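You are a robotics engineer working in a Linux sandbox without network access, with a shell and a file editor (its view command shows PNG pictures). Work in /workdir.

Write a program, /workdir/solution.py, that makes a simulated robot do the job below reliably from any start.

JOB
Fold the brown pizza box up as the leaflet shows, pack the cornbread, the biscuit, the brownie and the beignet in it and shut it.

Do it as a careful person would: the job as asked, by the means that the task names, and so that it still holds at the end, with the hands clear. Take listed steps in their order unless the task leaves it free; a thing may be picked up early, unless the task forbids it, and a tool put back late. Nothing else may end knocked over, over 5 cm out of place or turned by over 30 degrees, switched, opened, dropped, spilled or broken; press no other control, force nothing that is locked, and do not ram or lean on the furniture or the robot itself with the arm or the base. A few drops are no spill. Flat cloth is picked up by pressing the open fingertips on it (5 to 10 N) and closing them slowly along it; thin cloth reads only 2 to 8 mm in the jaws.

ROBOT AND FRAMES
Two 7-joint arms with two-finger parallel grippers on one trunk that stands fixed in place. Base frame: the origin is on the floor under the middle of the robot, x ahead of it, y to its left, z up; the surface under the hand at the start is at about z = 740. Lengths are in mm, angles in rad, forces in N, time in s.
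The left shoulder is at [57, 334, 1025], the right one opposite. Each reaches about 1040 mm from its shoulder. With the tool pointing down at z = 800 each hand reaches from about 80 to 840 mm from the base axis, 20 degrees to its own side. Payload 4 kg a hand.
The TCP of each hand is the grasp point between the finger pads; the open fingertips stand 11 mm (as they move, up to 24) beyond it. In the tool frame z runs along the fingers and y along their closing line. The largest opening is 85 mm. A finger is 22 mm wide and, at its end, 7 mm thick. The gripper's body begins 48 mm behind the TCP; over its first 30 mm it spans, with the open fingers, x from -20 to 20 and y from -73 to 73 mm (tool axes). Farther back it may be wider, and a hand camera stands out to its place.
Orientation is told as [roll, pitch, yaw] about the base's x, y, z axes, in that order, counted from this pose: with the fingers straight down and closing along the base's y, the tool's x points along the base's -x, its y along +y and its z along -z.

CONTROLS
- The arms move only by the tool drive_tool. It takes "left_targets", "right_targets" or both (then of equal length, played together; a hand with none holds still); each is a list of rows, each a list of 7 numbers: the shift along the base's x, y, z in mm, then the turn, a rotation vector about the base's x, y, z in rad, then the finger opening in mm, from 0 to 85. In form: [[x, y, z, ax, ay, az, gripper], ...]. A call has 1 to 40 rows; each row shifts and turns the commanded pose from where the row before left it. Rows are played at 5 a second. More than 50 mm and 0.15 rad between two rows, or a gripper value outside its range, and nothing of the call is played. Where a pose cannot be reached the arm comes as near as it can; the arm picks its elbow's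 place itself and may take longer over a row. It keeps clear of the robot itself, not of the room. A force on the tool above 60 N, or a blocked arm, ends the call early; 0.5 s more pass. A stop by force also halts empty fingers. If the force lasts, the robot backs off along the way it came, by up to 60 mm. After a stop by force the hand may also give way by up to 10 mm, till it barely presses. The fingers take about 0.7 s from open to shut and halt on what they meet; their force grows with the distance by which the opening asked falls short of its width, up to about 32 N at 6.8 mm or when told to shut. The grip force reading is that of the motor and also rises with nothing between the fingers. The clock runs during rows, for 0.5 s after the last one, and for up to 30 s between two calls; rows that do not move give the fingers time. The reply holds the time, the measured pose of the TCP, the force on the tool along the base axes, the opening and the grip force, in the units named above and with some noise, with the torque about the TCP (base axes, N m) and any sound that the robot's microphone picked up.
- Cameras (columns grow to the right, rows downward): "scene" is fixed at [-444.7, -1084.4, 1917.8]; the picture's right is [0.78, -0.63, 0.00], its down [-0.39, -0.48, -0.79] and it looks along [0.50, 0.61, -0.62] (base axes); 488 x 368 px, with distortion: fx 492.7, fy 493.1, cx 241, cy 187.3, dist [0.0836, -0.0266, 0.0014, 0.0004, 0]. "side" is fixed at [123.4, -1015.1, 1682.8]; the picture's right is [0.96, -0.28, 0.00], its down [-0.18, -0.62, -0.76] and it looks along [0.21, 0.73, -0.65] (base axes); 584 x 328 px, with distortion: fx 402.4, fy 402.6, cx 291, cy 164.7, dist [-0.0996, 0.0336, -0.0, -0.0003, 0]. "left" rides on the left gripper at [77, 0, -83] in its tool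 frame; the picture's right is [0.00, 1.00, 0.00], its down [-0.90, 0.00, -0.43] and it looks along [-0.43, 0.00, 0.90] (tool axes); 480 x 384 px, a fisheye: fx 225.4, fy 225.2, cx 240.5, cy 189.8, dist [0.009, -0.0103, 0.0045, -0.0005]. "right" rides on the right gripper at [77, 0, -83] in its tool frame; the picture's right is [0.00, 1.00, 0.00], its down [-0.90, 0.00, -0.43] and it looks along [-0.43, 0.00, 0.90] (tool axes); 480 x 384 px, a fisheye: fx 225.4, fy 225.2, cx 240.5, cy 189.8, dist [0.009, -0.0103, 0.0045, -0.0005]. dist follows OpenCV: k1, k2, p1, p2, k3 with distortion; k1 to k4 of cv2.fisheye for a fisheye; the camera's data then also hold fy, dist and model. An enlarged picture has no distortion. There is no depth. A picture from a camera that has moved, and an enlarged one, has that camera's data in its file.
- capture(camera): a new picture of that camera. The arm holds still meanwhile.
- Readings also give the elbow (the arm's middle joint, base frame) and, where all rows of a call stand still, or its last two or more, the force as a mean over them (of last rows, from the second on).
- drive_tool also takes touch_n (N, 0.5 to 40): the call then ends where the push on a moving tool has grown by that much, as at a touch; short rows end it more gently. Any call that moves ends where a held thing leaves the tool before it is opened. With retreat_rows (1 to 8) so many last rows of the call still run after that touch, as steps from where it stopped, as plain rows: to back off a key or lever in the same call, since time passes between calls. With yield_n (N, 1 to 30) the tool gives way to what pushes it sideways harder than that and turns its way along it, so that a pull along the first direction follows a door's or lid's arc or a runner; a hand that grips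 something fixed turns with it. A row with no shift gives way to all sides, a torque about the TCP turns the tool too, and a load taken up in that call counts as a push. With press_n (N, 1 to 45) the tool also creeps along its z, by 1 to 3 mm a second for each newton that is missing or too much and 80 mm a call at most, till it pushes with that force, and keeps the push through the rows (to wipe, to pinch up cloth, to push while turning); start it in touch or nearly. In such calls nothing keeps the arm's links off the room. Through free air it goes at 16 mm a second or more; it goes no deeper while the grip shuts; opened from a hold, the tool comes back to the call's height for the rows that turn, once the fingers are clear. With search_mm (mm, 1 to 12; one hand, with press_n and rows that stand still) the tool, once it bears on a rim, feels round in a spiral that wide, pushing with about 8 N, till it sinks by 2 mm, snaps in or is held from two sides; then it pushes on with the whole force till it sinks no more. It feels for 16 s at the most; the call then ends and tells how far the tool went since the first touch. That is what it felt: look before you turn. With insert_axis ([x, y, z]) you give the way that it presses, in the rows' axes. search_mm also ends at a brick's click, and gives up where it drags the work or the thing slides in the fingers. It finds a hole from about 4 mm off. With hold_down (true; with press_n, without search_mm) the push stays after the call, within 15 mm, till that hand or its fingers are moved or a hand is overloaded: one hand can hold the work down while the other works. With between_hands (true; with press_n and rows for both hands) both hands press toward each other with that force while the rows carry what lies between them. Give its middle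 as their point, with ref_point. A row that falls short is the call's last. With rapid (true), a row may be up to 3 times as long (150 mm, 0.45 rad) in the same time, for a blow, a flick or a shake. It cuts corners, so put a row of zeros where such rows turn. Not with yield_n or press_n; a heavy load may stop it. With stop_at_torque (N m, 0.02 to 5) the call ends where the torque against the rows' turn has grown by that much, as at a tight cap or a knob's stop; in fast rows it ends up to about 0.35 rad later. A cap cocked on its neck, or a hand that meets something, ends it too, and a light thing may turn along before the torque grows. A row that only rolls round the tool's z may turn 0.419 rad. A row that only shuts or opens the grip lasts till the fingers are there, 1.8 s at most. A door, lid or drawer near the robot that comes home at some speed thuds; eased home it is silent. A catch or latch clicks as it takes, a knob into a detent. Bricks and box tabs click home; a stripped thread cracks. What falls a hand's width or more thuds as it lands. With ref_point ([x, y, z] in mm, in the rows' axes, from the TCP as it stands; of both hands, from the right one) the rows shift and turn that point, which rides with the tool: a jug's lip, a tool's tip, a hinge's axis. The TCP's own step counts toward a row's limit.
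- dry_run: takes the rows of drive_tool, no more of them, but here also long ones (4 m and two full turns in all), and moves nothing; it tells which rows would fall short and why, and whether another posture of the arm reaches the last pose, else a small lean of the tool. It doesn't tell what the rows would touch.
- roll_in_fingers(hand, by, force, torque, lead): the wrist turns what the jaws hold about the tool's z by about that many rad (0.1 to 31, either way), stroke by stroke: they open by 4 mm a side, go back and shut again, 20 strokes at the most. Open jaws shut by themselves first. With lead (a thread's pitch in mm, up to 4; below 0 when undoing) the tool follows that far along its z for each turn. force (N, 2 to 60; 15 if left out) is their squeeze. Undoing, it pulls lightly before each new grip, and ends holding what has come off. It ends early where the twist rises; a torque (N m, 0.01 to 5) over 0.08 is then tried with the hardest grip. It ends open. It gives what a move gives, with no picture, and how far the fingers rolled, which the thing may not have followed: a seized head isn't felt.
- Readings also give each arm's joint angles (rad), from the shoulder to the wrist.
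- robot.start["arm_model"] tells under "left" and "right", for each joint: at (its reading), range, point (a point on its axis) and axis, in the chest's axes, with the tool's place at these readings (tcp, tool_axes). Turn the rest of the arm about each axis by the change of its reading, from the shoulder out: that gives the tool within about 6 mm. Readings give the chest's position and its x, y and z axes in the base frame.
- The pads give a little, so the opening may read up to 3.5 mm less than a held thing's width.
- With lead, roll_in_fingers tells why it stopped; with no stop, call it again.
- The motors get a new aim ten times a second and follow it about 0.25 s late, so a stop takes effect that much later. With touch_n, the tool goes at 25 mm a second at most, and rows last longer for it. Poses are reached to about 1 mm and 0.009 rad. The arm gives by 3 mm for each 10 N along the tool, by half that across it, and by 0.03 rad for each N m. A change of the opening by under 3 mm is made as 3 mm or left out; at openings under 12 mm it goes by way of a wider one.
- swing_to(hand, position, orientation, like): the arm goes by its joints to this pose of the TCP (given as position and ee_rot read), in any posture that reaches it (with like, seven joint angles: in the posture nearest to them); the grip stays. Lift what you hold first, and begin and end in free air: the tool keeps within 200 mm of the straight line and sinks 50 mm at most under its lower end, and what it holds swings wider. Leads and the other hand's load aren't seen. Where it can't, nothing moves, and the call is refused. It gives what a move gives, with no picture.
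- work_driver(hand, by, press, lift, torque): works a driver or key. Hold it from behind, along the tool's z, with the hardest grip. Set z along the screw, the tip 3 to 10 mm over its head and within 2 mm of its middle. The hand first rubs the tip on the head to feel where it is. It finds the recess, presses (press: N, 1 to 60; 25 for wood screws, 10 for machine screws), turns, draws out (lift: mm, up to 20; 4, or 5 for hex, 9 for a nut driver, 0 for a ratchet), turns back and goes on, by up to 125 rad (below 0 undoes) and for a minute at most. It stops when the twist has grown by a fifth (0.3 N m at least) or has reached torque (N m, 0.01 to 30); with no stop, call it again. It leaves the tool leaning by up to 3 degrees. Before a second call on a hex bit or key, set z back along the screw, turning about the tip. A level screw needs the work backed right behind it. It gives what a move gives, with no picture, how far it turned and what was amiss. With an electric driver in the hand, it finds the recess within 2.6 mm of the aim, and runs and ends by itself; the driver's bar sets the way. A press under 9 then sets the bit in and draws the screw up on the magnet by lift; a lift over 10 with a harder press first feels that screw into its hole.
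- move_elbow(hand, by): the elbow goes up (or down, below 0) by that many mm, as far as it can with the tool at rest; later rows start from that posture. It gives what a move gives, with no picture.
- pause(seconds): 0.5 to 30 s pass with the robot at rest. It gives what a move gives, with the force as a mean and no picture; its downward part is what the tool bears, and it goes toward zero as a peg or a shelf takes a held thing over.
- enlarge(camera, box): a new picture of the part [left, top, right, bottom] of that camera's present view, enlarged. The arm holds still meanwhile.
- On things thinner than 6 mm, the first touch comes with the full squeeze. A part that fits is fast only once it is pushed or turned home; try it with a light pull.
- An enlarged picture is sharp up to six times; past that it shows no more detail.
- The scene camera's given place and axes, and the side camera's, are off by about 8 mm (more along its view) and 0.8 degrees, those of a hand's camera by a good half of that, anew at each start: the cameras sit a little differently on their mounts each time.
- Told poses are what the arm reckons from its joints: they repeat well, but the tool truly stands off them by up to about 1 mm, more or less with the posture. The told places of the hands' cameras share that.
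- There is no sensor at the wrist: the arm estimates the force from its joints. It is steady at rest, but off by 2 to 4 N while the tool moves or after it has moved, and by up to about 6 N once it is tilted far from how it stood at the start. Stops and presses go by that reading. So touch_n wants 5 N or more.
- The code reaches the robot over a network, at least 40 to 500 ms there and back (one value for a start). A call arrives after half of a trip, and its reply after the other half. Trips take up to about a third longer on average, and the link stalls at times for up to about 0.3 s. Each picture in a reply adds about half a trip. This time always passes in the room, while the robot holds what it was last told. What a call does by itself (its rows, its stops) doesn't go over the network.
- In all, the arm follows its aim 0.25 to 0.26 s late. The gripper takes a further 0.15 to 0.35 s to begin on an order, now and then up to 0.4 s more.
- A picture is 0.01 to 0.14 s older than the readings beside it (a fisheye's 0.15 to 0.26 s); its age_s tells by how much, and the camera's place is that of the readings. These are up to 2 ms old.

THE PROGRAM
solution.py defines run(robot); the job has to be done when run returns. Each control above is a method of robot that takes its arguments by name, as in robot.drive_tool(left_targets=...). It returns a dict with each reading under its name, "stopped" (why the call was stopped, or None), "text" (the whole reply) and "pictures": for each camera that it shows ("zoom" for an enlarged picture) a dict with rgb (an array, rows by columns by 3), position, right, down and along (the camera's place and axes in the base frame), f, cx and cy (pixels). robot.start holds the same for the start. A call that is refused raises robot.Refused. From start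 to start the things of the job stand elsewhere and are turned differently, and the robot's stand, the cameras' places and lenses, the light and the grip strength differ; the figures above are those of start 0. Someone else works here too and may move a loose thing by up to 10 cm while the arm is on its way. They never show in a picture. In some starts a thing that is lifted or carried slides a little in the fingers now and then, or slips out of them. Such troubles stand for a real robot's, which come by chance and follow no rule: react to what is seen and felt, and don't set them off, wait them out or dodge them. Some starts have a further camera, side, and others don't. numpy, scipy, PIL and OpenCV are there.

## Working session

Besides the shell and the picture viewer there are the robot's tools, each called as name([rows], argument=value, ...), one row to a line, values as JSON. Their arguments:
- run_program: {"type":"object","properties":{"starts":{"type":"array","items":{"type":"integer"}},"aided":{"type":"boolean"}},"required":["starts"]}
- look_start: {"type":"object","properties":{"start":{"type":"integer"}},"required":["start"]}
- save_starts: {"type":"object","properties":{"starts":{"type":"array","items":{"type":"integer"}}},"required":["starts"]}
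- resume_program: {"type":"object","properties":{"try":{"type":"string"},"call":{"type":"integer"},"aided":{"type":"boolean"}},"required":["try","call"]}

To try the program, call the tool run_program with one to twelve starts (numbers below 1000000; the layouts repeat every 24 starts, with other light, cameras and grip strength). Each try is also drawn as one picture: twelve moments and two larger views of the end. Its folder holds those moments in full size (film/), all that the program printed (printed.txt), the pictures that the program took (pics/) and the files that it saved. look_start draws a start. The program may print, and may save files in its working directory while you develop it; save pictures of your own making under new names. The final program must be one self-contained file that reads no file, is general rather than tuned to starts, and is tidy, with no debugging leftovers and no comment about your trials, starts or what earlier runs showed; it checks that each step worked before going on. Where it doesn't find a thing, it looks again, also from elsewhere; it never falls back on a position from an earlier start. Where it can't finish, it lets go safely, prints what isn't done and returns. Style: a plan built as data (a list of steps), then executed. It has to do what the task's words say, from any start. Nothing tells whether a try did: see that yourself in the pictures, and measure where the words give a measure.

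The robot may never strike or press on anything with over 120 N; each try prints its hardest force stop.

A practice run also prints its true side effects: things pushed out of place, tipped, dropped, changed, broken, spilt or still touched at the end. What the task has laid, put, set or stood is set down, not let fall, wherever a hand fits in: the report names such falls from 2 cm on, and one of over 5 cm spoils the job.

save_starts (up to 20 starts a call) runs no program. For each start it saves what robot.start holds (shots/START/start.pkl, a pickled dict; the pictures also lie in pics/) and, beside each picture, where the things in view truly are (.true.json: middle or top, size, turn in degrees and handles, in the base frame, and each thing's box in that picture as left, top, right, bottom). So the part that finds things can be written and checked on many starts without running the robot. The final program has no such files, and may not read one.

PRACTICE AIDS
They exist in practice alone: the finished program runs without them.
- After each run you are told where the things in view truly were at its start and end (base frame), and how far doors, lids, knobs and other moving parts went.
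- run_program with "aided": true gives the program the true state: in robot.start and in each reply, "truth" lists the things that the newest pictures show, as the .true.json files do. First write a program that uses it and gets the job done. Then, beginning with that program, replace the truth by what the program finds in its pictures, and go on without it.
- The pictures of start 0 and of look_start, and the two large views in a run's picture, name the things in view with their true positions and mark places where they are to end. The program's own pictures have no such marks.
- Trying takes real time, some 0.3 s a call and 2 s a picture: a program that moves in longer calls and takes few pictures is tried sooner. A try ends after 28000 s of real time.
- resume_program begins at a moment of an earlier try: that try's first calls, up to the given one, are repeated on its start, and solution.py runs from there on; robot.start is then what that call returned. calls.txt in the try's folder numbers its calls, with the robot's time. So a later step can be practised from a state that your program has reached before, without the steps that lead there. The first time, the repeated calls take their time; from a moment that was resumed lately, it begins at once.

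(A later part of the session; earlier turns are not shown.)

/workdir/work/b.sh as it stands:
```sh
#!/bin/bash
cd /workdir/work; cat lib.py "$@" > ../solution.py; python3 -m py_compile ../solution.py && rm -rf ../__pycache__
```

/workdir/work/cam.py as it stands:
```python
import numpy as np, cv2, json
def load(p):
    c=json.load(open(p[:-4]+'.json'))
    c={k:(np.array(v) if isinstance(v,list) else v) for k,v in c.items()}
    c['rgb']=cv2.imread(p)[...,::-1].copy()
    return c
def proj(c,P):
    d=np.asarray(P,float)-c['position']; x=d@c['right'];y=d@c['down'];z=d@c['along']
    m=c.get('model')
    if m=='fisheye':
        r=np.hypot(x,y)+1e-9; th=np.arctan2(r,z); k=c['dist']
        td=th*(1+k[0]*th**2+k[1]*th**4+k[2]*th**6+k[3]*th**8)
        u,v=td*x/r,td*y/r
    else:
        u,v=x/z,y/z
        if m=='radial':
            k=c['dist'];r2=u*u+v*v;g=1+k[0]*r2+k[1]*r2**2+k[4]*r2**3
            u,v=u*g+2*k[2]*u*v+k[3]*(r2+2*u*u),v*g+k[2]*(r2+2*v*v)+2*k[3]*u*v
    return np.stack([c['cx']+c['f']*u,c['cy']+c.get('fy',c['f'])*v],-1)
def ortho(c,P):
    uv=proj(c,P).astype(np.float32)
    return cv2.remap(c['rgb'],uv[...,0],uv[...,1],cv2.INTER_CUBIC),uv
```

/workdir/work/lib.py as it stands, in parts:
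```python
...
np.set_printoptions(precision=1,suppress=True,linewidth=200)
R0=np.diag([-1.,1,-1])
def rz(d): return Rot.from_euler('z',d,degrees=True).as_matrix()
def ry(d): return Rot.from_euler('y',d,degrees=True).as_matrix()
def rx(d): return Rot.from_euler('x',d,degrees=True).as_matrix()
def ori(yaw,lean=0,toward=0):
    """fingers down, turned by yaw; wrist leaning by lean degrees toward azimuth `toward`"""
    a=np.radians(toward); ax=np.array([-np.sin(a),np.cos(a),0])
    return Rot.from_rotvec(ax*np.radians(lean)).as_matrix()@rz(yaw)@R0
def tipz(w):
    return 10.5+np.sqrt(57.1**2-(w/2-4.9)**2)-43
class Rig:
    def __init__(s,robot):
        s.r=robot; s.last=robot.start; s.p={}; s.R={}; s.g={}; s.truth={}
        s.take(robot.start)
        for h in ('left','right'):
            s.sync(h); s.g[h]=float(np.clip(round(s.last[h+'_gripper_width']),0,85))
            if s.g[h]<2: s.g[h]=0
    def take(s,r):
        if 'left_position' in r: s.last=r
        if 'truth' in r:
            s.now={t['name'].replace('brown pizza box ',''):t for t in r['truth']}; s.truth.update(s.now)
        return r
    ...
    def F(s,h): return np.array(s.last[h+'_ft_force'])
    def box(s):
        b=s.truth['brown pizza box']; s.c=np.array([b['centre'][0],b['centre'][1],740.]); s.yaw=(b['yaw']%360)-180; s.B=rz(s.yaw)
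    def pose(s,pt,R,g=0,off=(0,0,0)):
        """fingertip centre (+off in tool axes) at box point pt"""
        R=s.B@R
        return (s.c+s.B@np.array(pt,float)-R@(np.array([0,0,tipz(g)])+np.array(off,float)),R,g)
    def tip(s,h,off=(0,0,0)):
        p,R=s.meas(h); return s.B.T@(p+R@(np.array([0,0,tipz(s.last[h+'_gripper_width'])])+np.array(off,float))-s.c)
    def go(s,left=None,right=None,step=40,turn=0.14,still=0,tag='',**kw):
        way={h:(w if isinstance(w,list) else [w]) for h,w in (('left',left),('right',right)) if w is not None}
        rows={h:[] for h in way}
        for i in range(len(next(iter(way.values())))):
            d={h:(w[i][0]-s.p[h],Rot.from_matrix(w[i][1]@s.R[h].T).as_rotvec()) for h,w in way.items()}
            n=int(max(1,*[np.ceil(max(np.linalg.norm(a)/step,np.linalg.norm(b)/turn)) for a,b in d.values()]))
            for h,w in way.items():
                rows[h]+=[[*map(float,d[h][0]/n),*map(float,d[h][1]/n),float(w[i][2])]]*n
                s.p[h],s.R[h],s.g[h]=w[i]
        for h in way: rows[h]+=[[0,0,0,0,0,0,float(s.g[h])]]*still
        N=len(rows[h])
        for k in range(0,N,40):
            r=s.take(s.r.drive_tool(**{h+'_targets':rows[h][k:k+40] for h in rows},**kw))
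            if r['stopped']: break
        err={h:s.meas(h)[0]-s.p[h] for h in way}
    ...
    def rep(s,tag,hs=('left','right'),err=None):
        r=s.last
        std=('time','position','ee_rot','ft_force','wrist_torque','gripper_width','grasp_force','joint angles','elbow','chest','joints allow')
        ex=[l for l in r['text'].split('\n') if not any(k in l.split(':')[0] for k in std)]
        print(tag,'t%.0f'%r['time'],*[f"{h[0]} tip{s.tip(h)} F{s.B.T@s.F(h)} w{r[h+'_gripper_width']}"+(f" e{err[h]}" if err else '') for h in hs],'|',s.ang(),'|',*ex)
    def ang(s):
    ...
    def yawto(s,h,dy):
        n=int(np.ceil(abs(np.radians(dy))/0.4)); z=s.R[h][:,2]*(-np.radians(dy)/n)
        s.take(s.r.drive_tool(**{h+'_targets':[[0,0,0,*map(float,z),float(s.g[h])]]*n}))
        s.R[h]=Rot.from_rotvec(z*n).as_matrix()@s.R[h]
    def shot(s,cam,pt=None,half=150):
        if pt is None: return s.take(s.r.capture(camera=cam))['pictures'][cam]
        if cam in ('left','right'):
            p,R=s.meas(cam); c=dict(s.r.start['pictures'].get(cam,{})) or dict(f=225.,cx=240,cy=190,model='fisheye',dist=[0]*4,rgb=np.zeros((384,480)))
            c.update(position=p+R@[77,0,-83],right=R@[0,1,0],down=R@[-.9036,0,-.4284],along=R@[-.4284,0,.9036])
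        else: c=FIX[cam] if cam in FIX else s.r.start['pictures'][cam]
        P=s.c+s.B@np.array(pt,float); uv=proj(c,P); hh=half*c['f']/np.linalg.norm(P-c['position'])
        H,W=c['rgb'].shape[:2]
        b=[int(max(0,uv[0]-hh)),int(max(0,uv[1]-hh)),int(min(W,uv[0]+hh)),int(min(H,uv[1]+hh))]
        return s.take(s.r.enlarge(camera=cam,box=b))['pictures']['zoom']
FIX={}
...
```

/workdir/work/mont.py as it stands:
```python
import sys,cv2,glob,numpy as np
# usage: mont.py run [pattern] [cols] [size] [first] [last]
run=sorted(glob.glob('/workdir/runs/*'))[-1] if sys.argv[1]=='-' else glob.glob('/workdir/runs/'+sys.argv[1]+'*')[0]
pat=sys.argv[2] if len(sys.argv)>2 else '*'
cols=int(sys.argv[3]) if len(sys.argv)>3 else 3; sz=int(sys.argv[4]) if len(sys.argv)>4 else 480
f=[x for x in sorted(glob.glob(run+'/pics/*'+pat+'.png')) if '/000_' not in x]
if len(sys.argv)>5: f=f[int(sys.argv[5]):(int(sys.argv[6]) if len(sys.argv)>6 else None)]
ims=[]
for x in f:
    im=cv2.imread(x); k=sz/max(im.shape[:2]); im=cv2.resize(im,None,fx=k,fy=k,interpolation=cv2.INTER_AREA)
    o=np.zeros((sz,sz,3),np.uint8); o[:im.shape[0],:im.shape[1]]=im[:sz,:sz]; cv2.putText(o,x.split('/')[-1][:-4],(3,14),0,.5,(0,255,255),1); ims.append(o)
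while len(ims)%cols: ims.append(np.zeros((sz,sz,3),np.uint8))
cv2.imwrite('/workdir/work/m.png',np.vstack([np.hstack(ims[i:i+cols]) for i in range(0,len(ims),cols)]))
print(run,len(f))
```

View /workdir/work/m.png

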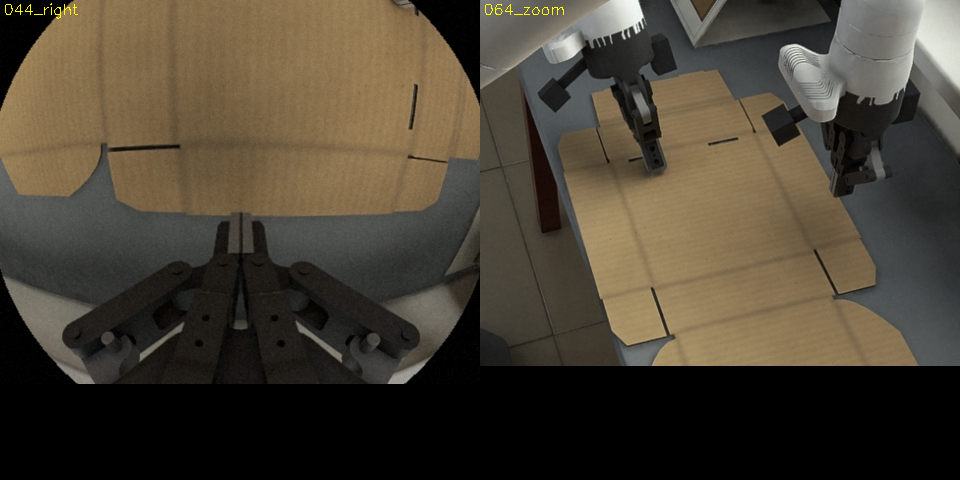

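```bash
cd /workdir; python3 - <<'E'
s=open('work/lib.py').read()
s=s.replace("'chest','joints allow')","'chest','joints allow','mean force')")
s=s.replace("'|',*ex)","'|',*[e[:110] for e in ex],file=LOG,flush=True)")
s=s.replace("R0=np.diag","LOG=open('log.txt','w')\ndef log(*a): print(*a,file=LOG,flush=True)\nR0=np.diag",1)
open('work/lib.py','w').write(s)
E
cat > work/p.sh <<'E'
#!/bin/bash
d=$(ls -d /workdir/runs/* | tail -1); [ -n "$1" ] && d=$(ls -d /workdir/runs/$1*)
cat $(find $d -name log.txt) | cut -c1-260
E
cat > work/e3.py <<'E'
def run(robot):
    g=Rig(robot); g.box()
    g.yawto('left',90); g.yawto('right',-270)
    g.go(right=g.pose((100,-60,80),ori(90),85))
    RL=ori(90,30,90)
    g.go(left=g.pose((-20,60,60),RL,85),tag='l')
    g.go(left=g.pose((-20,60,12),RL,85),tag='l')
    g.go(left=g.pose((-20,60,-5),RL,85),step=3,still=2,tag='hold')
    R=ori(90,5,0)   # tool y = -u
    off=(0,-42.5,0)
    g.go(right=g.pose((147,-60,10),R,85,off))
    g.go(right=g.pose((147,-60,0.3),R,85,off),step=3,still=2,tag='down')
    for u in (141,139,137):
        g.go(right=g.pose((u,-60,0.3),R,85,off),still=2,tag=f'u{u}')
    L=51
    for a in (5,10,20,30,45,60):
        t=np.radians(a)
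        g.go(right=g.pose((86.5+L*np.cos(t)+1.5*np.sin(t),-60,0.3+L*np.sin(t)*(1 if a<25 else .8)),R,85,off),step=3,still=2,tag=f'a{a}')
    g.shot('right')
    g.go(right=g.pose((86.5+2,-60,35),R,85,off),step=3,still=2,tag='90')
    g.go(right=g.pose((86.5+45,-60,35),R,85,off),step=5,still=2,tag='rel')
    g.take(robot.pause(seconds=10)); g.rep('10s')
    for d in (10,20,30,40):
        g.go(right=g.pose((86.5+2-d,-60,35),R,85,off),step=3,still=2,tag=f'over{d}')
        g.go(right=g.pose((86.5+40,-60,35),R,85,off),step=5,still=2,tag='rel')
    g.take(robot.pause(seconds=20)); g.rep('20s')
    g.shot('scene',(0,0,20),200)
E
work/b.sh e3.py
```

```text
(no output)
```

run_program(starts=[10], aided=true)

```text
start 10: the program ran to its end; ended at 107 s after 31 calls; force stops 0; side effects: pizza box is still touched; picture: runs/008_start10/film.png
truly, at the start (base frame, mm): brown pizza box middle [445.0, -264.0, 741.0], turned 178.0 degrees; cornbread middle [370.0, 222.0, 764.0], turned -91.0 degrees; brown pizza box inside top [445.0, -265.0, 743.0], turned 178.0 degrees; biscuit middle [363.0, 137.0, 765.0], turned -95.0 degrees; brownie middle [455.0, 215.0, 762.0], turned -98.0 degrees; beignet middle [448.0, 130.0, 764.0], turned -88.0 degrees; box leaflet middle [624.0, 192.0, 873.0], turned -92.0 degrees; blue serving board middle [409.0, 176.0, 745.0], turned -95.0 degrees; brown pizza box left front ear middle [563.0, -150.0, 741.0], turned to -0.0 degrees (shut 90.0, open 0.0); brown pizza box front wall middle [449.0, -144.0, 741.0], turned to -0.0 degrees (shut 90.0, open 0.0); brown pizza box wall top middle [450.0, -113.0, 741.0], turned to -0.0 degrees (shut 90.0, open 0.0); brown pizza box left side middle [559.0, -267.0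, 741.0], turned to -0.0 degrees (shut 90.0, open 0.0); brown pizza box inner wall middle [451.0, -83.0, 741.0], turned to -0.0 degrees (shut 90.0, open 0.0); brown pizza box right front ear middle [335.0, -142.0, 741.0], turned to -0.0 degrees (shut 90.0, open 0.0); brown pizza box right side middle [331.0, -260.0, 741.0], turned to -0.0 degrees (shut 90.0, open 0.0); brown pizza box left back ear middle [555.0, -385.0, 741.0], turned to 0.0 degrees (shut 90.0, open 0.0)
truly, at the end (base frame, mm): brown pizza box middle [445.0, -266.0, 741.0], turned 178.0 degrees; cornbread middle [370.0, 222.0, 764.0], turned -91.0 degrees; brown pizza box inside top [445.0, -268.0, 743.0], turned 178.0 degrees; biscuit middle [363.0, 137.0, 765.0], turned -95.0 degrees; brownie middle [455.0, 215.0, 762.0], turned -98.0 degrees; beignet middle [448.0, 130.0, 764.0], turned -88.0 degrees; brown pizza box front wall middle [450.0, -147.0, 742.0], turned to 0.0 degrees (shut 90.0, open 0.0); brown pizza box left back ear middle [555.0, -387.0, 742.0], turned to -0.0 degrees (shut 90.0, open 0.0); brown pizza box left side middle [560.0, -270.0, 741.0], turned to 0.0 degrees (shut 90.0, open 0.0); brown pizza box wall top middle [451.0, -116.0, 742.0], turned to -0.0 degrees (shut 90.0, open 0.0); brown pizza box right front ear middle [336.0, -144.0, 742.0], turned to 0.0 degrees (shut 90.0, open 0.0); brown pizza box back wall middle [441.0, -385.0, 741.0], turned to 0.0 degrees (shut 90.0, open 0.0); brown pizza box right side middle [331.0, -262.0, 742.0], turned to 0.0 degrees (shut 90.0, open 0.0); brown pizza box inner wall middle [452.0, -85.0, 742.0], turned to -0.0 degrees (shut 90.0, open 0.0); brown pizza box left front ear middle [564.0, -152.0, 741.0], turned to 0.0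 degrees (shut 90.0, open 0.0); brown pizza box left lid wing middle [540.0, -506.0, 742.0], turned to 0.0 degrees (shut 90.0, open 0.0)
truly, parts that move: brown pizza box left front ear turns from 90 (shut) to 0 (open) degrees: -0 at the start, -0 to -0 on the way, 0 at the end; brown pizza box front wall turns from 90 (shut) to 0 (open) degrees: -0 at the start, -0 to -0 on the way, 0 at the end; brown pizza box wall top turns from 90 (shut) to 0 (open) degrees: -0 at the start, -0 to -0 on the way, -0 at the end; brown pizza box left side turns from 90 (shut) to 0 (open) degrees: -0 at the start, -0 to 8.8 on the way, 0 at the end; brown pizza box inner wall turns from 90 (shut) to 0 (open) degrees: -0 at the start, -0 to -0 on the way, -0 at the end; brown pizza box right front ear turns from 90 (shut) to 0 (open) degrees: -0 at the start, -0 to -0 on the way, 0 at the end; brown pizza box right side turns from 90 (shut) to 0 (open) degrees: -0 at the start, -0 to -0 on the way, 0 at the end; brown pizza box left back ear turns from 90 (shut) to 0 (open) degrees: 0 at the start, 0 to 0 on the way, -0 at the end
```

```bash
cd /workdir; work/p.sh; python3 work/mont.py - '*' 2 480
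```

```text
l t12 l tip[-20.1  60.6  60. ] F[1.3 0.3 2.6] w85.1 e[-0.1  0.5  0. ] |  box[445.0, -264.0, 741.0] 178.0 t0 |
l t13 l tip[-19.7  60.5  12.8] F[1.  0.3 1.3] w85.1 e[0.3 0.4 0.7] |  box[445.0, -264.0, 741.0] 178.0 t0 |
hold t15 l tip[-19.1  59.2   8.3] F[-2.1  6.2 22.3] w85.8 e[ 0.8 -1.  12.9] |  box[445.0, -264.0, 741.0] 178.0 t0 |
down t18 r tip[104.8 -59.8   4.3] F[ 0.5 -0.4  2.6] w85.1 e[0.1 0.1 0.3] |  box[445.0, -264.0, 741.0] 178.0 t0 |
u141 t20 r tip[ 99.  -60.5   4. ] F[ 3.1 -0.2 -0.2] w85.1 e[ 0.3 -0.5 -0. ] |  box[445.0, -264.0, 741.0] 178.0 t0 |
u139 t21 r tip[ 98.8 -60.7   4.2] F[ 6.7  0.2 -1.7] w85.1 e[ 2.  -0.7  0.2] |  box[445.0, -264.0, 741.0] 178.0 t0 |
u137 t22 r tip[ 98.1 -61.5   4.4] F[ 8.5 -1.3 -2.1] w85.1 e[ 3.3 -1.6  0.4] |  box[445.0, -265.0, 741.0] 178.0 t0 |
a5 t24 r tip[ 97.6 -61.5   8.6] F[ 7.2 -2.1 -2.8] w85.1 e[ 2.3 -1.6  0.1] | LS5 box[445.0, -265.0, 741.0] 178.0 t0 |
a10 t25 r tip[ 96.9 -62.1  12.5] F[ 8.2 -2.4 -3.9] w85.1 e[ 2.1 -2.1 -0.4] | LS9 box[444.0, -265.0, 741.0] 178.0 t0 |
a20 t27 r tip[ 91.7 -59.9  21.2] F[ 2.1  1.2 -0.5] w85.1 e[-1.   0.1 -0.3] |  box[444.0, -265.0, 741.0] 178.0 t0 |
a30 t28 r tip[ 88.3 -59.7  24.6] F[ 1.3 -0.2 -0.2] w85.1 e[-0.8  0.3  0.2] |  box[444.0, -265.0, 741.0] 178.0 t0 |
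a45 t30 r tip[ 80.8 -59.6  32.9] F[ 1.5  3.2 -1.8] w85.1 e[-0.5  0.4  0. ] |  box[444.0, -265.0, 741.0] 178.0 t0 |
a60 t32 r tip[ 70.1 -59.4  39.3] F[1.8 0.7 0.2] w85.1 e[-0.8  0.7 -0.1] |  box[444.0, -265.0, 741.0] 178.0 t0 |
90 t35 r tip[ 45.1 -59.6  38. ] F[0.8 1.1 0. ] w85.1 e[-1.1  0.4 -0.7] |  box[445.0, -265.0, 741.0] 178.0 t0 |
rel t38 r tip[ 87.7 -60.2  38.4] F[-0.5  1.5  1.7] w85.1 e[-1.5 -0.2 -0.3] |  box[445.0, -265.0, 741.0] 178.0 t0 |
10s t49 l tip[-18.9  58.3   8.5] F[-1.3  4.3 21.5] w85.8 r tip[ 87.8 -60.2  38.5] F[-0.2  1.5  1.8] w85.1 |  box[445.0, -265.0, 741.0] 178.0 t0 |
over10 t54 r tip[ 36.1 -60.   38.9] F[3.6 0.1 0.4] w85.1 e[-0.1 -0.   0.2] |  box[445.0, -265.0, 741.0] 178.0 t0 |
rel t57 r tip[ 84.  -60.   38.2] F[0.6 1.1 0.3] w85.1 e[-0.2  0.  -0.5] |  box[445.0, -265.0, 741.0] 178.0 t0 |
over20 t62 r tip[ 26.4 -60.1  38.7] F[1.3 1.  0.4] w85.1 e[ 0.2 -0.1 -0. ] |  box[445.0, -266.0, 741.0] 178.0 t0 |
rel t65 r tip[ 83.3 -60.7  38.5] F[ 1.9 -0.5  0.2] w85.1 e[-0.9 -0.7 -0.2] |  box[445.0, -266.0, 741.0] 178.0 t0 |
over30 t71 r tip[ 14.7 -60.7  38.4] F[0.7 0.9 0.1] w85.1 e[-1.5 -0.6 -0.3] |  box[445.0, -266.0, 741.0] 178.0 t0 |
rel t75 r tip[ 83.3 -61.   38.2] F[-0.6  0.8  2.3] w85.1 e[-0.9 -1.  -0.5] |  box[445.0, -266.0, 741.0] 178.0 t0 |
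over40 t81 r tip[  4.8 -61.2  38.1] F[ 0.8  1.1 -1.5] w85.1 e[-1.5 -1.2 -0.6] |  box[445.0, -266.0, 741.0] 178.0 t0 |
rel t86 r tip[ 83.5 -62.1  38.1] F[-0.3 -0.2  0. ] w85.1 e[-0.7 -2.1 -0.6] |  box[445.0, -266.0, 741.0] 178.0 t0 |
20s t106 l tip[-18.4  57.6   8.4] F[-0.4  3.6 21.2] w85.8 r tip[ 83.6 -62.   38.2] F[-0.2 -0.3  0. ] w85.1 |  box[445.0, -266.0, 741.0] 178.0 t0 |
/workdir/runs/008_start10 2
```

View /workdir/work/m.png

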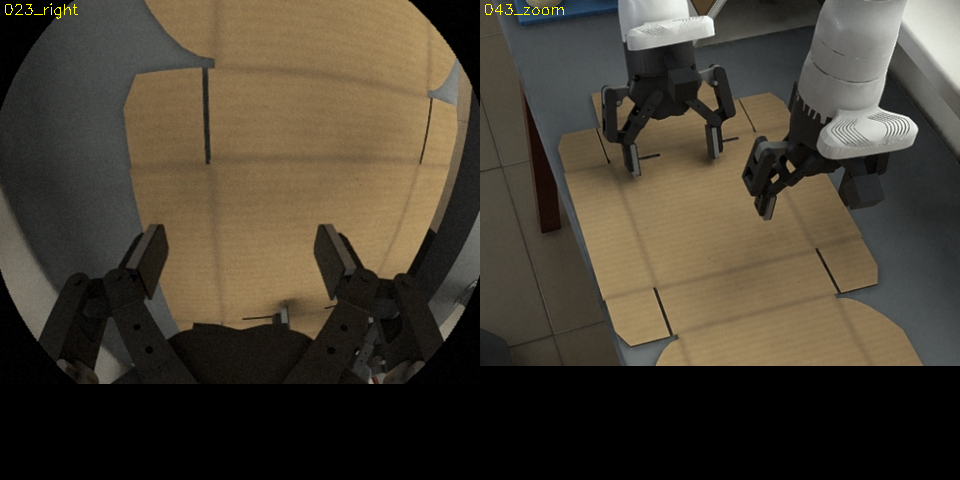

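```bash
cd /workdir; cat > work/e4.py <<'E'
def run(robot):
    g=Rig(robot); g.box()
    g.yawto('left',90); g.yawto('right',-270)
    g.go(right=g.pose((100,-50,80),ori(90),85))
    RL=ori(90,25,90)
    g.go(left=g.pose((-30,40,60),RL,85))
    g.go(left=g.pose((-30,40,12),RL,85))
    g.go(left=g.pose((-30,40,-12),RL,85),step=3,still=2,tag='hold')
    R=ori(90,4,0)   # tool y = -u
    off=(0,-42.5,0); V=-50
    for L in (47,43):
        g.go(right=g.pose((147,V,10),R,85,off))
        g.go(right=g.pose((147,V,-1),R,85,off),step=3,still=1,tag='down')
        g.go(right=g.pose((86.5+L,V,-1),R,85,off),step=3,tag=f'in')
        for A in (range(0,16,3),range(18,31,3),range(33,46,3),range(48,61,3)):
            g.go(right=[g.pose((86.5+L*np.cos(t),V,L*np.sin(t)),R,85,off) for t in np.radians(A)],step=5,tag=f'a{A[-1]}')
        if g.now['left side']['now']>20: break
    g.shot('right')
    g.go(right=g.pose((147,V,45),R,85,off),step=5,still=2,tag='rel')
    g.go(right=g.pose((147,V,3),R,85,off),step=10,still=2,tag='low')
    g.go(right=[g.pose((125,V,3),R,85,off),g.pose((86.5+2,V,35),R,85,off)],step=5,still=2,tag='90')
    g.go(right=g.pose((86.5+45,V,35),R,85,off),step=5,still=2,tag='rel')
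    g.take(robot.pause(seconds=10)); g.rep('10s')
    for d in (10,20,30,40):
        g.go(right=g.pose((86.5+2-d,V,30),R,85,off),step=5,still=2,tag=f'over{d}')
        g.go(right=g.pose((86.5+40,V,30),R,85,off),step=8,still=2,tag='rel')
    g.take(robot.pause(seconds=20)); g.rep('20s')
    g.shot('scene',(0,0,20),200)
E
work/b.sh e4.py
```

```text
(no output)
```

run_program(starts=[10], aided=true)

```text
start 10: the program ran to its end; ended at 99 s after 29 calls; force stops 0; side effects: pizza box is still touched; picture: runs/009_start10/film.png
truly, at the start (base frame, mm): brown pizza box middle [445.0, -264.0, 741.0], turned 178.0 degrees; cornbread middle [370.0, 222.0, 764.0], turned -91.0 degrees; brown pizza box inside top [445.0, -265.0, 743.0], turned 178.0 degrees; biscuit middle [363.0, 137.0, 765.0], turned -95.0 degrees; brownie middle [455.0, 215.0, 762.0], turned -98.0 degrees; beignet middle [448.0, 130.0, 764.0], turned -88.0 degrees; box leaflet middle [624.0, 192.0, 873.0], turned -92.0 degrees; blue serving board middle [409.0, 176.0, 745.0], turned -95.0 degrees; brown pizza box left front ear middle [563.0, -150.0, 741.0], turned to -0.0 degrees (shut 90.0, open 0.0); brown pizza box front wall middle [449.0, -144.0, 741.0], turned to -0.0 degrees (shut 90.0, open 0.0); brown pizza box wall top middle [450.0, -113.0, 741.0], turned to -0.0 degrees (shut 90.0, open 0.0); brown pizza box left side middle [559.0, -267.0, 741.0], turned to -0.0 degrees (shut 90.0, open 0.0); brown pizza box inner wall middle [451.0, -83.0, 741.0], turned to -0.0 degrees (shut 90.0, open 0.0); brown pizza box right front ear middle [335.0, -142.0, 741.0], turned to -0.0 degrees (shut 90.0, open 0.0); brown pizza box right side middle [331.0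, -260.0, 741.0], turned to -0.0 degrees (shut 90.0, open 0.0); brown pizza box left back ear middle [555.0, -385.0, 741.0], turned to 0.0 degrees (shut 90.0, open 0.0)
truly, at the end (base frame, mm): brown pizza box middle [445.0, -267.0, 741.0], turned 177.0 degrees; cornbread middle [370.0, 222.0, 764.0], turned -91.0 degrees; brown pizza box inside top [445.0, -269.0, 743.0], turned 177.0 degrees; biscuit middle [363.0, 137.0, 765.0], turned -95.0 degrees; brownie middle [455.0, 215.0, 762.0], turned -98.0 degrees; beignet middle [448.0, 130.0, 764.0], turned -88.0 degrees; brown pizza box left side middle [539.0, -271.0, 768.0], turned to 74.3 degrees (shut 90.0, open 0.0); brown pizza box left back ear middle [534.0, -389.0, 768.0], turned to -1.0 degrees (shut 90.0, open 0.0); brown pizza box front wall middle [450.0, -148.0, 742.0], turned to 0.0 degrees (shut 90.0, open 0.0); brown pizza box right side middle [331.0, -262.0, 742.0], turned to 0.1 degrees (shut 90.0, open 0.0); brown pizza box wall top middle [451.0, -117.0, 742.0], turned to -0.0 degrees (shut 90.0, open 0.0); brown pizza box right front ear middle [336.0, -145.0, 742.0], turned to 0.0 degrees (shut 90.0, open 0.0); brown pizza box back wall middle [439.0, -386.0, 741.0], turned to 0.0 degrees (shut 90.0, open 0.0); brown pizza box inner wall middle [453.0, -87.0, 742.0], turned to -0.0 degrees (shut 90.0, open 0.0); brown pizza box left front ear middle [544.0, -154.0, 768.0], turned to -1.0 degrees (shut 90.0, open 0.0); brown pizza box right back ear middle [326.0, -380.0, 742.0], turned to 0.0 degrees (shut 90.0, open 0.0)
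truly, parts that move: brown pizza box left front ear turns from 90 (shut) to 0 (open) degrees: -0 at the start, -5.1 to -0 on the way, -1 at the end; brown pizza box front wall turns from 90 (shut) to 0 (open) degrees: -0 at the start, -0 to -0 on the way, 0 at the end; brown pizza box wall top turns from 90 (shut) to 0 (open) degrees: -0 at the start, -0 to -0 on the way, -0 at the end; brown pizza box left side turns from 90 (shut) to 0 (open) degrees: -0 at the start, -0 to 137.4 on the way, 74.3 at the end; brown pizza box inner wall turns from 90 (shut) to 0 (open) degrees: -0 at the start, -0 to -0 on the way, -0 at the end; brown pizza box right front ear turns from 90 (shut) to 0 (open) degrees: -0 at the start, -0 to -0 on the way, 0 at the end; brown pizza box right side turns from 90 (shut) to 0 (open) degrees: -0 at the start, -0 to 0.1 on the way, 0.1 at the end; brown pizza box left back ear turns from 90 (shut) to 0 (open) degrees: 0 at the start, -5.1 to 0 on the way, -1 at the end
```

```bash
cd /workdir; work/p.sh; python3 work/mont.py - '*' 2 480
```

```text
hold t17 l tip[-29.3  38.1   7.6] F[-3.7  8.9 27.8] w85.8 e[ 0.6 -2.  19.2] |  box[445.0, -264.0, 741.0] 178.0 t0 |
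down t20 r tip[104.9 -49.8   3.4] F[-0.4  2.   4. ] w85.8 e[0.2 0.2 1.1] |  box[445.0, -264.0, 741.0] 178.0 t0 |
in t22 r tip[ 97.5 -52.5   3.6] F[15.2 -0.3  0.3] w85.8 e[ 6.1 -2.6  1.3] | LS1 box[444.0, -265.0, 741.0] 178.0 t0 |
a15 t24 r tip[ 95.4 -52.7  15.8] F[12.5 -1.4 -2.4] w85.8 e[ 5.7 -2.9  0.3] | LS13 box[444.0, -265.0, 741.0] 178.0 t0 |
a30 t25 r tip[ 90.8 -53.   27.7] F[13.2 -3.1 -0.1] w85.8 e[ 5.7 -3.1  0.9] | LS27 box[444.0, -265.0, 741.0] 177.0 t0 |
a45 t27 r tip[ 83.3 -52.9  38.8] F[13.  -3.5  1.4] w85.8 e[ 5.6 -3.   2.3] | LS41 box[444.0, -265.0, 741.0] 177.0 t0 |
a60 t29 r tip[ 73.4 -52.7  48. ] F[10.8 -1.5  2.7] w85.8 e[ 5.5 -2.8  4. ] | LS55 box[444.0, -265.0, 741.0] 177.0 t0 |
rel t32 r tip[104.1 -50.5  47.7] F[-0.6 -0.2  0.9] w85.1 e[-0.5 -0.5 -0.3] | LS24 box[444.0, -266.0, 741.0] 177.0 t0 |
low t34 r tip[104.3 -50.7   5.6] F[0.2 2.  1.8] w85.1 e[-0.3 -0.7 -0.4] | LS24 box[444.0, -266.0, 741.0] 177.0 t0 |
90 t38 r tip[ 46.8 -50.6  36.9] F[ 4.   0.6 -2.8] w85.1 e[ 0.6 -0.6 -1.1] | LS85 box[444.0, -266.0, 741.0] 177.0 t0 |
rel t41 r tip[ 89.2 -50.8  37.4] F[0.7 0.7 1.2] w85.1 e[ 0.1 -0.8 -0.6] | LS42 box[444.0, -266.0, 741.0] 177.0 t0 |
10s t51 l tip[-28.8  36.1   7.7] F[-1.7  5.  27.5] w86.1 r tip[ 89.2 -50.7  37.5] F[0.5 0.6 1.2] w85.1 | LS42 box[444.0, -266.0, 741.0] 178.0 t0 |
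over10 t55 r tip[ 40.  -50.5  34.6] F[8.3 0.6 2.3] w85.8 e[ 3.7 -0.6  1.3] | LS97 box[445.0, -266.0, 741.0] 178.0 t0 |
rel t57 r tip[ 84.2 -50.   31.7] F[0.3 0.2 0.5] w85.1 e[ 0.1  0.  -1.3] | LS49 box[445.0, -266.0, 741.0] 178.0 t0 |
over20 t61 r tip[ 29.4 -50.2  31.9] F[9.5 0.7 0.4] w85.1 e[ 3.2 -0.3 -1.1] | LS117 box[444.0, -266.0, 741.0] 177.0 t0 |
rel t63 r tip[ 84.6 -50.4  31.6] F[-0.4  0.9 -0.5] w85.1 e[ 0.5 -0.4 -1.4] | LS59 box[444.0, -266.0, 741.0] 177.0 t0 |
over30 t67 r tip[ 18.1 -50.1  32.6] F[4.8 1.1 0.7] w85.1 e[ 1.9 -0.1 -0.4] | LS132 box[444.0, -267.0, 741.0] 177.0 t0 |
rel t70 r tip[ 84.3 -50.2  31.7] F[ 0.9 -0.2  2.6] w85.1 e[ 0.2 -0.2 -1.3] | LS68 box[444.0, -267.0, 741.0] 177.0 t0 |
over40 t74 r tip[ 10.7 -50.2  34.3] F[10.4 -0.5  0.2] w85.8 e[ 4.4 -0.3  1. ] | LS137 LBE-5 LFE-5 box[444.0, -267.0, 741.0] 177.0 t0 |
rel t78 r tip[ 83.9 -50.1  31.7] F[-0.2  1.2 -0.8] w85.1 e[-0.2 -0.1 -1.3] | LS74 LBE-1 LFE-1 box[444.0, -267.0, 741.0] 177.0 t0 |
20s t98 l tip[-28.4  35.    7.4] F[-0.6  2.9 26.4] w86.1 r tip[ 83.9 -50.1  31.8] F[-0.2  1.3 -0.7] w85.1 | LS74 LBE-1 LFE-1 box[445.0, -267.0, 741.0] 177.0 t0 |
/workdir/runs/009_start10 2
```

View /workdir/work/m.png

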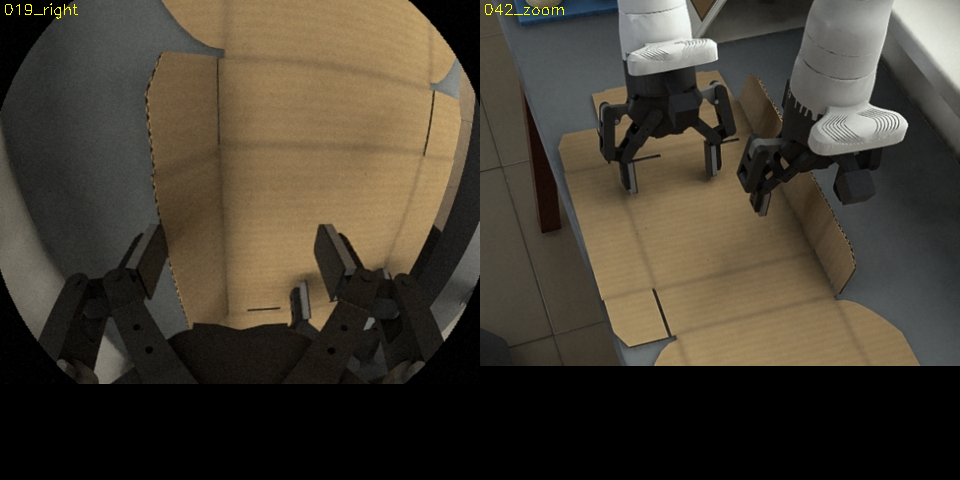

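```bash
cd /workdir
cat > work/gm.py <<'E'
import numpy as np
from scipy.spatial.transform import Rotation as Rot
def bx(c,h,R=np.eye(3)): return (np.array(c,float),np.array(h,float),R)
def link(a,b,hx,ht):
    a=np.array(a,float);b=np.array(b,float);d=b-a;L=np.linalg.norm(d);d/=L
    R=np.array([[1,0,0],[0,d[1],d[0]],[0,-d[0],d[1]]])
    m=(a+b)/2
    return bx([0,m[0],m[1]],[hx,ht,L/2+ht*.7],R)
def gripper(w):
    dy=w/2-4.9; dz=np.sqrt(57.1**2-dy*dy); t=10.5+dz-43; Z=-138.5
    B={}
    ang=np.arctan2(37.6,43)-np.arctan2(dy,dz)
    k=np.array([30.6+31.5*np.cos(ang)+4.1*np.sin(ang),54.9+Z+31.5*np.sin(ang)-4.1*np.cos(ang)])
    for s in (1,-1):
        B[f'pad{s}']=bx([0,s*(w/2+3.5),t-18.75],[11,3.5,18.75])
        B[f'back{s}']=bx([0,s*(w/2+10),t-25],[7.5,3.5,17])
        i0=np.array([12.7,61.4+Z]); i1=i0+[dy,dz]; o1=np.array([30.6,54.9+Z])+[dy,dz]
        f=lambda p:[s*p[0],p[1]]
        B[f'ik{s}']=link(f(i0),f(i1),19.5,6)
        B[f'of{s}']=link(f(k),f(o1),13.5,6)
        B[f'fo{s}']=link(f(i1),f(o1),8,6)
        B[f'ok{s}']=link(f([30.6,54.9+Z]),f(k),6,6)
    B['palm']=bx([0,0,-80],[20,42,16])
    B['body']=bx([0,0,-115],[37.5,37.5,25])
    B['wrist']=bx([0,0,-230],[43,43,90])
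    B['cam']=bx([83,0,-95],[14,14,14],Rot.from_euler('y',-25,degrees=True).as_matrix())
    B['stalk']=bx([55,0,-104],[20,6,6])
    B['vis']=bx([57,0,-158],[22,46,20])
    B['blk']=bx([-42,0,-82],[12,17,17])
    return B
SG=np.array([[i,j,k] for i in(-1,1) for j in(-1,1) for k in(-1,1)])
ED=[(a,b) for a in range(8) for b in range(a) if bin(a^b).count('1')==1]
def corners(b): return b[0]+(SG*b[1])@b[2].T
E
python3 - <<'E'
import sys; sys.path.insert(0,'/workdir/work')
from cam import *; from gm import *
R0=np.diag([-1.,1,-1]); rz=lambda d:Rot.from_euler('z',d,degrees=True).as_matrix()
p=np.array([445,-264,740+120+24.]); ims=[]
for f,yaw,w in (('033',-2,0),('036',-92,0),('039',-92,85)):
    c=load(f'/workdir/runs/006_start10/pics/{f}_zoom.png'); im=cv2.resize((255*(c['rgb']/255.)**.6).astype(np.uint8),None,fx=1.6,fy=1.6); R=rz(yaw)@R0
    for n,b in gripper(w).items():
        uv=proj(c,p+corners(b)@R.T)*1.6
        cv2.polylines(im,[cv2.convexHull(uv.astype(np.int32))],True,(0,255,0),1)
    ims.append(im[100:700,:700])
cv2.imwrite('/workdir/work/m.png',np.hstack(ims)[...,::-1])
E
```

```text
(no output)
```

View /workdir/work/m.png

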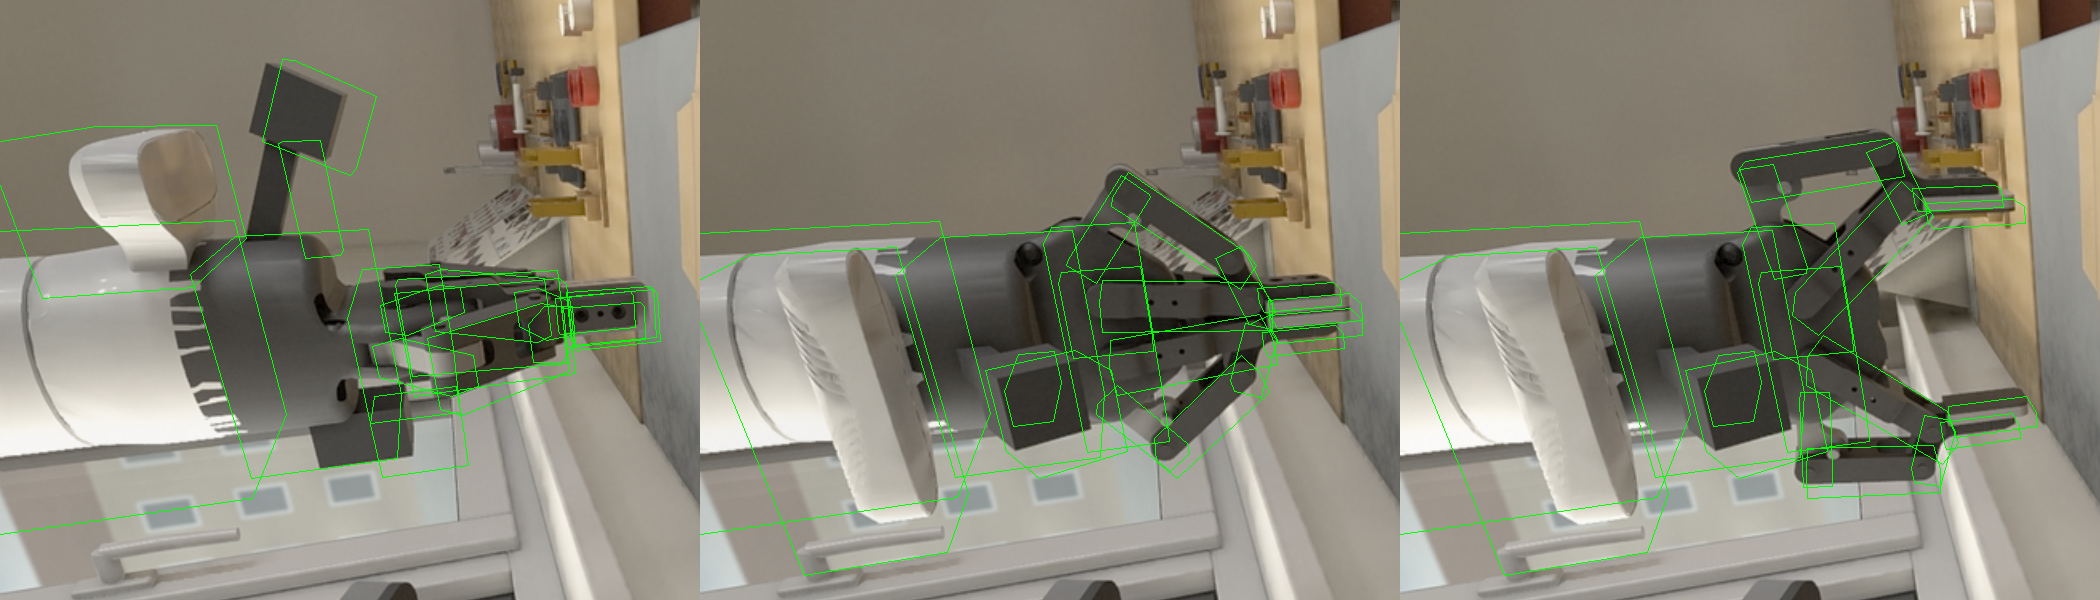

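```bash
cd /workdir; python3 - <<'E'
s=open('work/gm.py').read()
s=s.replace("bx([83,0,-95]","bx([85,0,-100]").replace("bx([55,0,-104],[20,6,6])","bx([55,0,-116],[20,6,9])").replace("bx([-42,0,-82],[12,17,17])","bx([-40,0,-108],[10,20,22])")
open('work/gm.py','w').write(s)
s=open('work/lib.py').read()
a=s.index("    def box(s):"); b=s.index("    def pose(s")
s=s[:a]+'''    def box(s):
        b=s.truth['brown pizza box']; s.c=np.array([b['centre'][0],b['centre'][1],740.]); s.yaw=(b['yaw']%360)-180; s.B=rz(s.yaw)
        M={'right side':(-86.5,0),'left side':(86.5,0),'front wall':(0,91.5),'back wall':(0,-91.5)}
        A=[(0,0)];P=[s.c[:2]]
        for n,m in M.items():
            if n in s.now: A.append(m);P.append(s.now[n]['pivot'][:2])
        A=np.array(A,float);P=np.array(P);a=A-A.mean(0);p=P-P.mean(0)
        if len(A)>3 and b['tilt']<2:
            y=np.degrees(np.arctan2((a[:,0]*p[:,1]-a[:,1]*p[:,0]).sum(),(a*p).sum()))
            s.yaw=float(np.clip(y,s.yaw-.5,s.yaw+.5)); s.B=rz(s.yaw); s.c[:2]=P.mean(0)-s.B[:2,:2]@A.mean(0)
    def up(s,h,z=130,g=None):
        p=s.p[h].copy(); p[2]=740+z; return (p,s.R[h],s.g[h] if g is None else g)
    def aim(s,h,yaw):
        """turn wrist (fingers down) to box yaw, unwrapped"""
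        s.go(**{h:(s.p[h],rz(s.yawof(h))@R0,s.g[h])})
        j7=s.last[h+'_joint angles'][6]; sg=-1 if h=='left' else 1
        d=(yaw+s.yaw-s.yawof(h)+180)%360-180
        d=min((d-360,d,d+360),key=lambda d:abs(j7+sg*np.radians(d)))
        if abs(d)>1: s.yawto(h,d)
    def yawof(s,h):
        y=s.R[h][:,1]; return np.degrees(np.arctan2(-y[0],y[1]))
'''+s[b:]
s=s.replace("else: c=FIX[cam] if cam in FIX else s.r.start['pictures'][cam]","else:\n            if cam not in FIX: FIX[cam]=s.r.start['pictures'].get(cam) or s.r.capture(camera=cam)['pictures'][cam]\n            c=FIX[cam]")
s=s.replace("""w{r[h+'_gripper_width']}\"""","""w{r[h+'_gripper_width']:.0f} j7 {r[h+'_joint angles'][6]:.1f}\"""")
s=s.replace("s.r=robot;","s.r=robot; s.now={};")
open('work/lib.py','w').write(s)
E
cat > work/st.py <<'E'
def lean2(yaw,du,dv):
    return ry(du)@rx(-dv)@rz(yaw)@R0
def hold(g,h,u,v,R,w,depth=12):
    g.go(**{h:g.pose((u,v,100),R,w)})
    g.go(**{h:g.pose((u,v,14),R,w)})
    g.go(**{h:g.pose((u,v,3-depth),R,w)},step=4,tag='hold')
def side(g,s,peaks=(165,)):
    RL=lean2(270,0,20); V=-25
    g.go(right=g.pose((s*100,-70,100),lean2(90,0,-10),85))
    hold(g,'left',-s*(30 if s>0 else 16),28,RL,85 if s>0 else 56,12)
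    R=lean2(90,4*s,-10); off=(0,-42.5*s,0); z0=1.5
    P=lambda u,z:g.pose((s*u,V,z+z0),R,85,off)
    arc=lambda L,A,t=0:[P(86.5+L*np.cos(a)+t*np.sin(a),L*np.sin(a)-t*np.cos(a)) for a in np.radians(A)]
    g.go(right=[P(147,90),P(147,10)])
    g.go(right=[P(147,-1),P(133.5,-1)],step=3,tag='in')
    g.go(right=arc(47,range(0,51,5)),step=5,tag='lift')
    g.go(right=[P(147,42),P(147,8)],step=10,tag='rel')
    g.go(right=[P(138,8),P(128,18),P(114,30),P(90,42)],step=6,tag='up')
    a0=90
    for pk in peaks:
        g.go(right=arc(42,range(a0,pk+1,5),1.5),step=5,still=1,tag=f'pk{pk}')
        if len(peaks)>1 and pk==peaks[-1]: g.take(g.r.pause(seconds=15)); g.rep('wait',['right'])
        g.go(right=arc(42,range(pk,60,-15),1.5),step=12,tag='rel')
        a0=70
    g.go(right=g.up('right'))
    g.go(left=g.up('left',120),tag='free'); g.box()
def ear(g,su,sv,peak=155):
    h='left' if sv>0 else 'right'
    R=lean2(270 if sv>0 else 90,0,0); r=45; z=22
    def P(a,z=z,extra=0):
        a=np.radians(a); d=np.array([-np.sin(a),np.cos(a)]); n=np.array([np.cos(a),np.sin(a)])
        sup=max(7*abs(n[0])+11*abs(n[1]),13.5*abs(n[0])+7.5*abs(n[1]))+1.5+extra
        q=np.array([86.5,88.3])+d*r+n*sup
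        return g.pose((su*q[0],sv*q[1],z),R,0)
    g.go(**{h:[P(0,100,22),P(0,z,22)]})
    g.go(**{h:[P(a) for a in range(0,91,10)]},step=10,tag='e90')
    g.go(**{h:[P(a) for a in range(95,peak+1,10)]},step=10,still=1,tag='epk')
    g.go(**{h:[P(a) for a in range(peak,59,-15)]+[P(60,100)]},step=15,tag='erel')
E
cat > work/e5.py <<'E'
def run(robot):
    g=Rig(robot); g.box()
    g.aim('left',270); g.aim('right',90)
    side(g,1,(140,160,175,175))
    side(g,-1,(170,))
    g.shot('scene',(0,0,20),200)
    g.go(left=g.pose((0,150,120),lean2(270,0,0),0))
    hold(g,'right',0,-30,lean2(90,0,-15),85,8)
    ear(g,1,1); ear(g,-1,1)
    g.go(left=g.pose((0,150,120),lean2(270,0,0),0),right=g.up('right',120)); g.box()
    g.go(right=g.pose((0,-150,120),lean2(90,0,0),0))
    hold(g,'left',0,30,lean2(270,0,10),85,8)
    ear(g,1,-1); ear(g,-1,-1)
    g.go(right=g.pose((0,-150,120),lean2(90,0,0),0),left=g.up('left',120),tag='end'); g.box()
    g.shot('scene',(0,0,20),200); g.shot('left'); g.shot('right')
E
work/b.sh st.py e5.py
```

```text
(no output)
```

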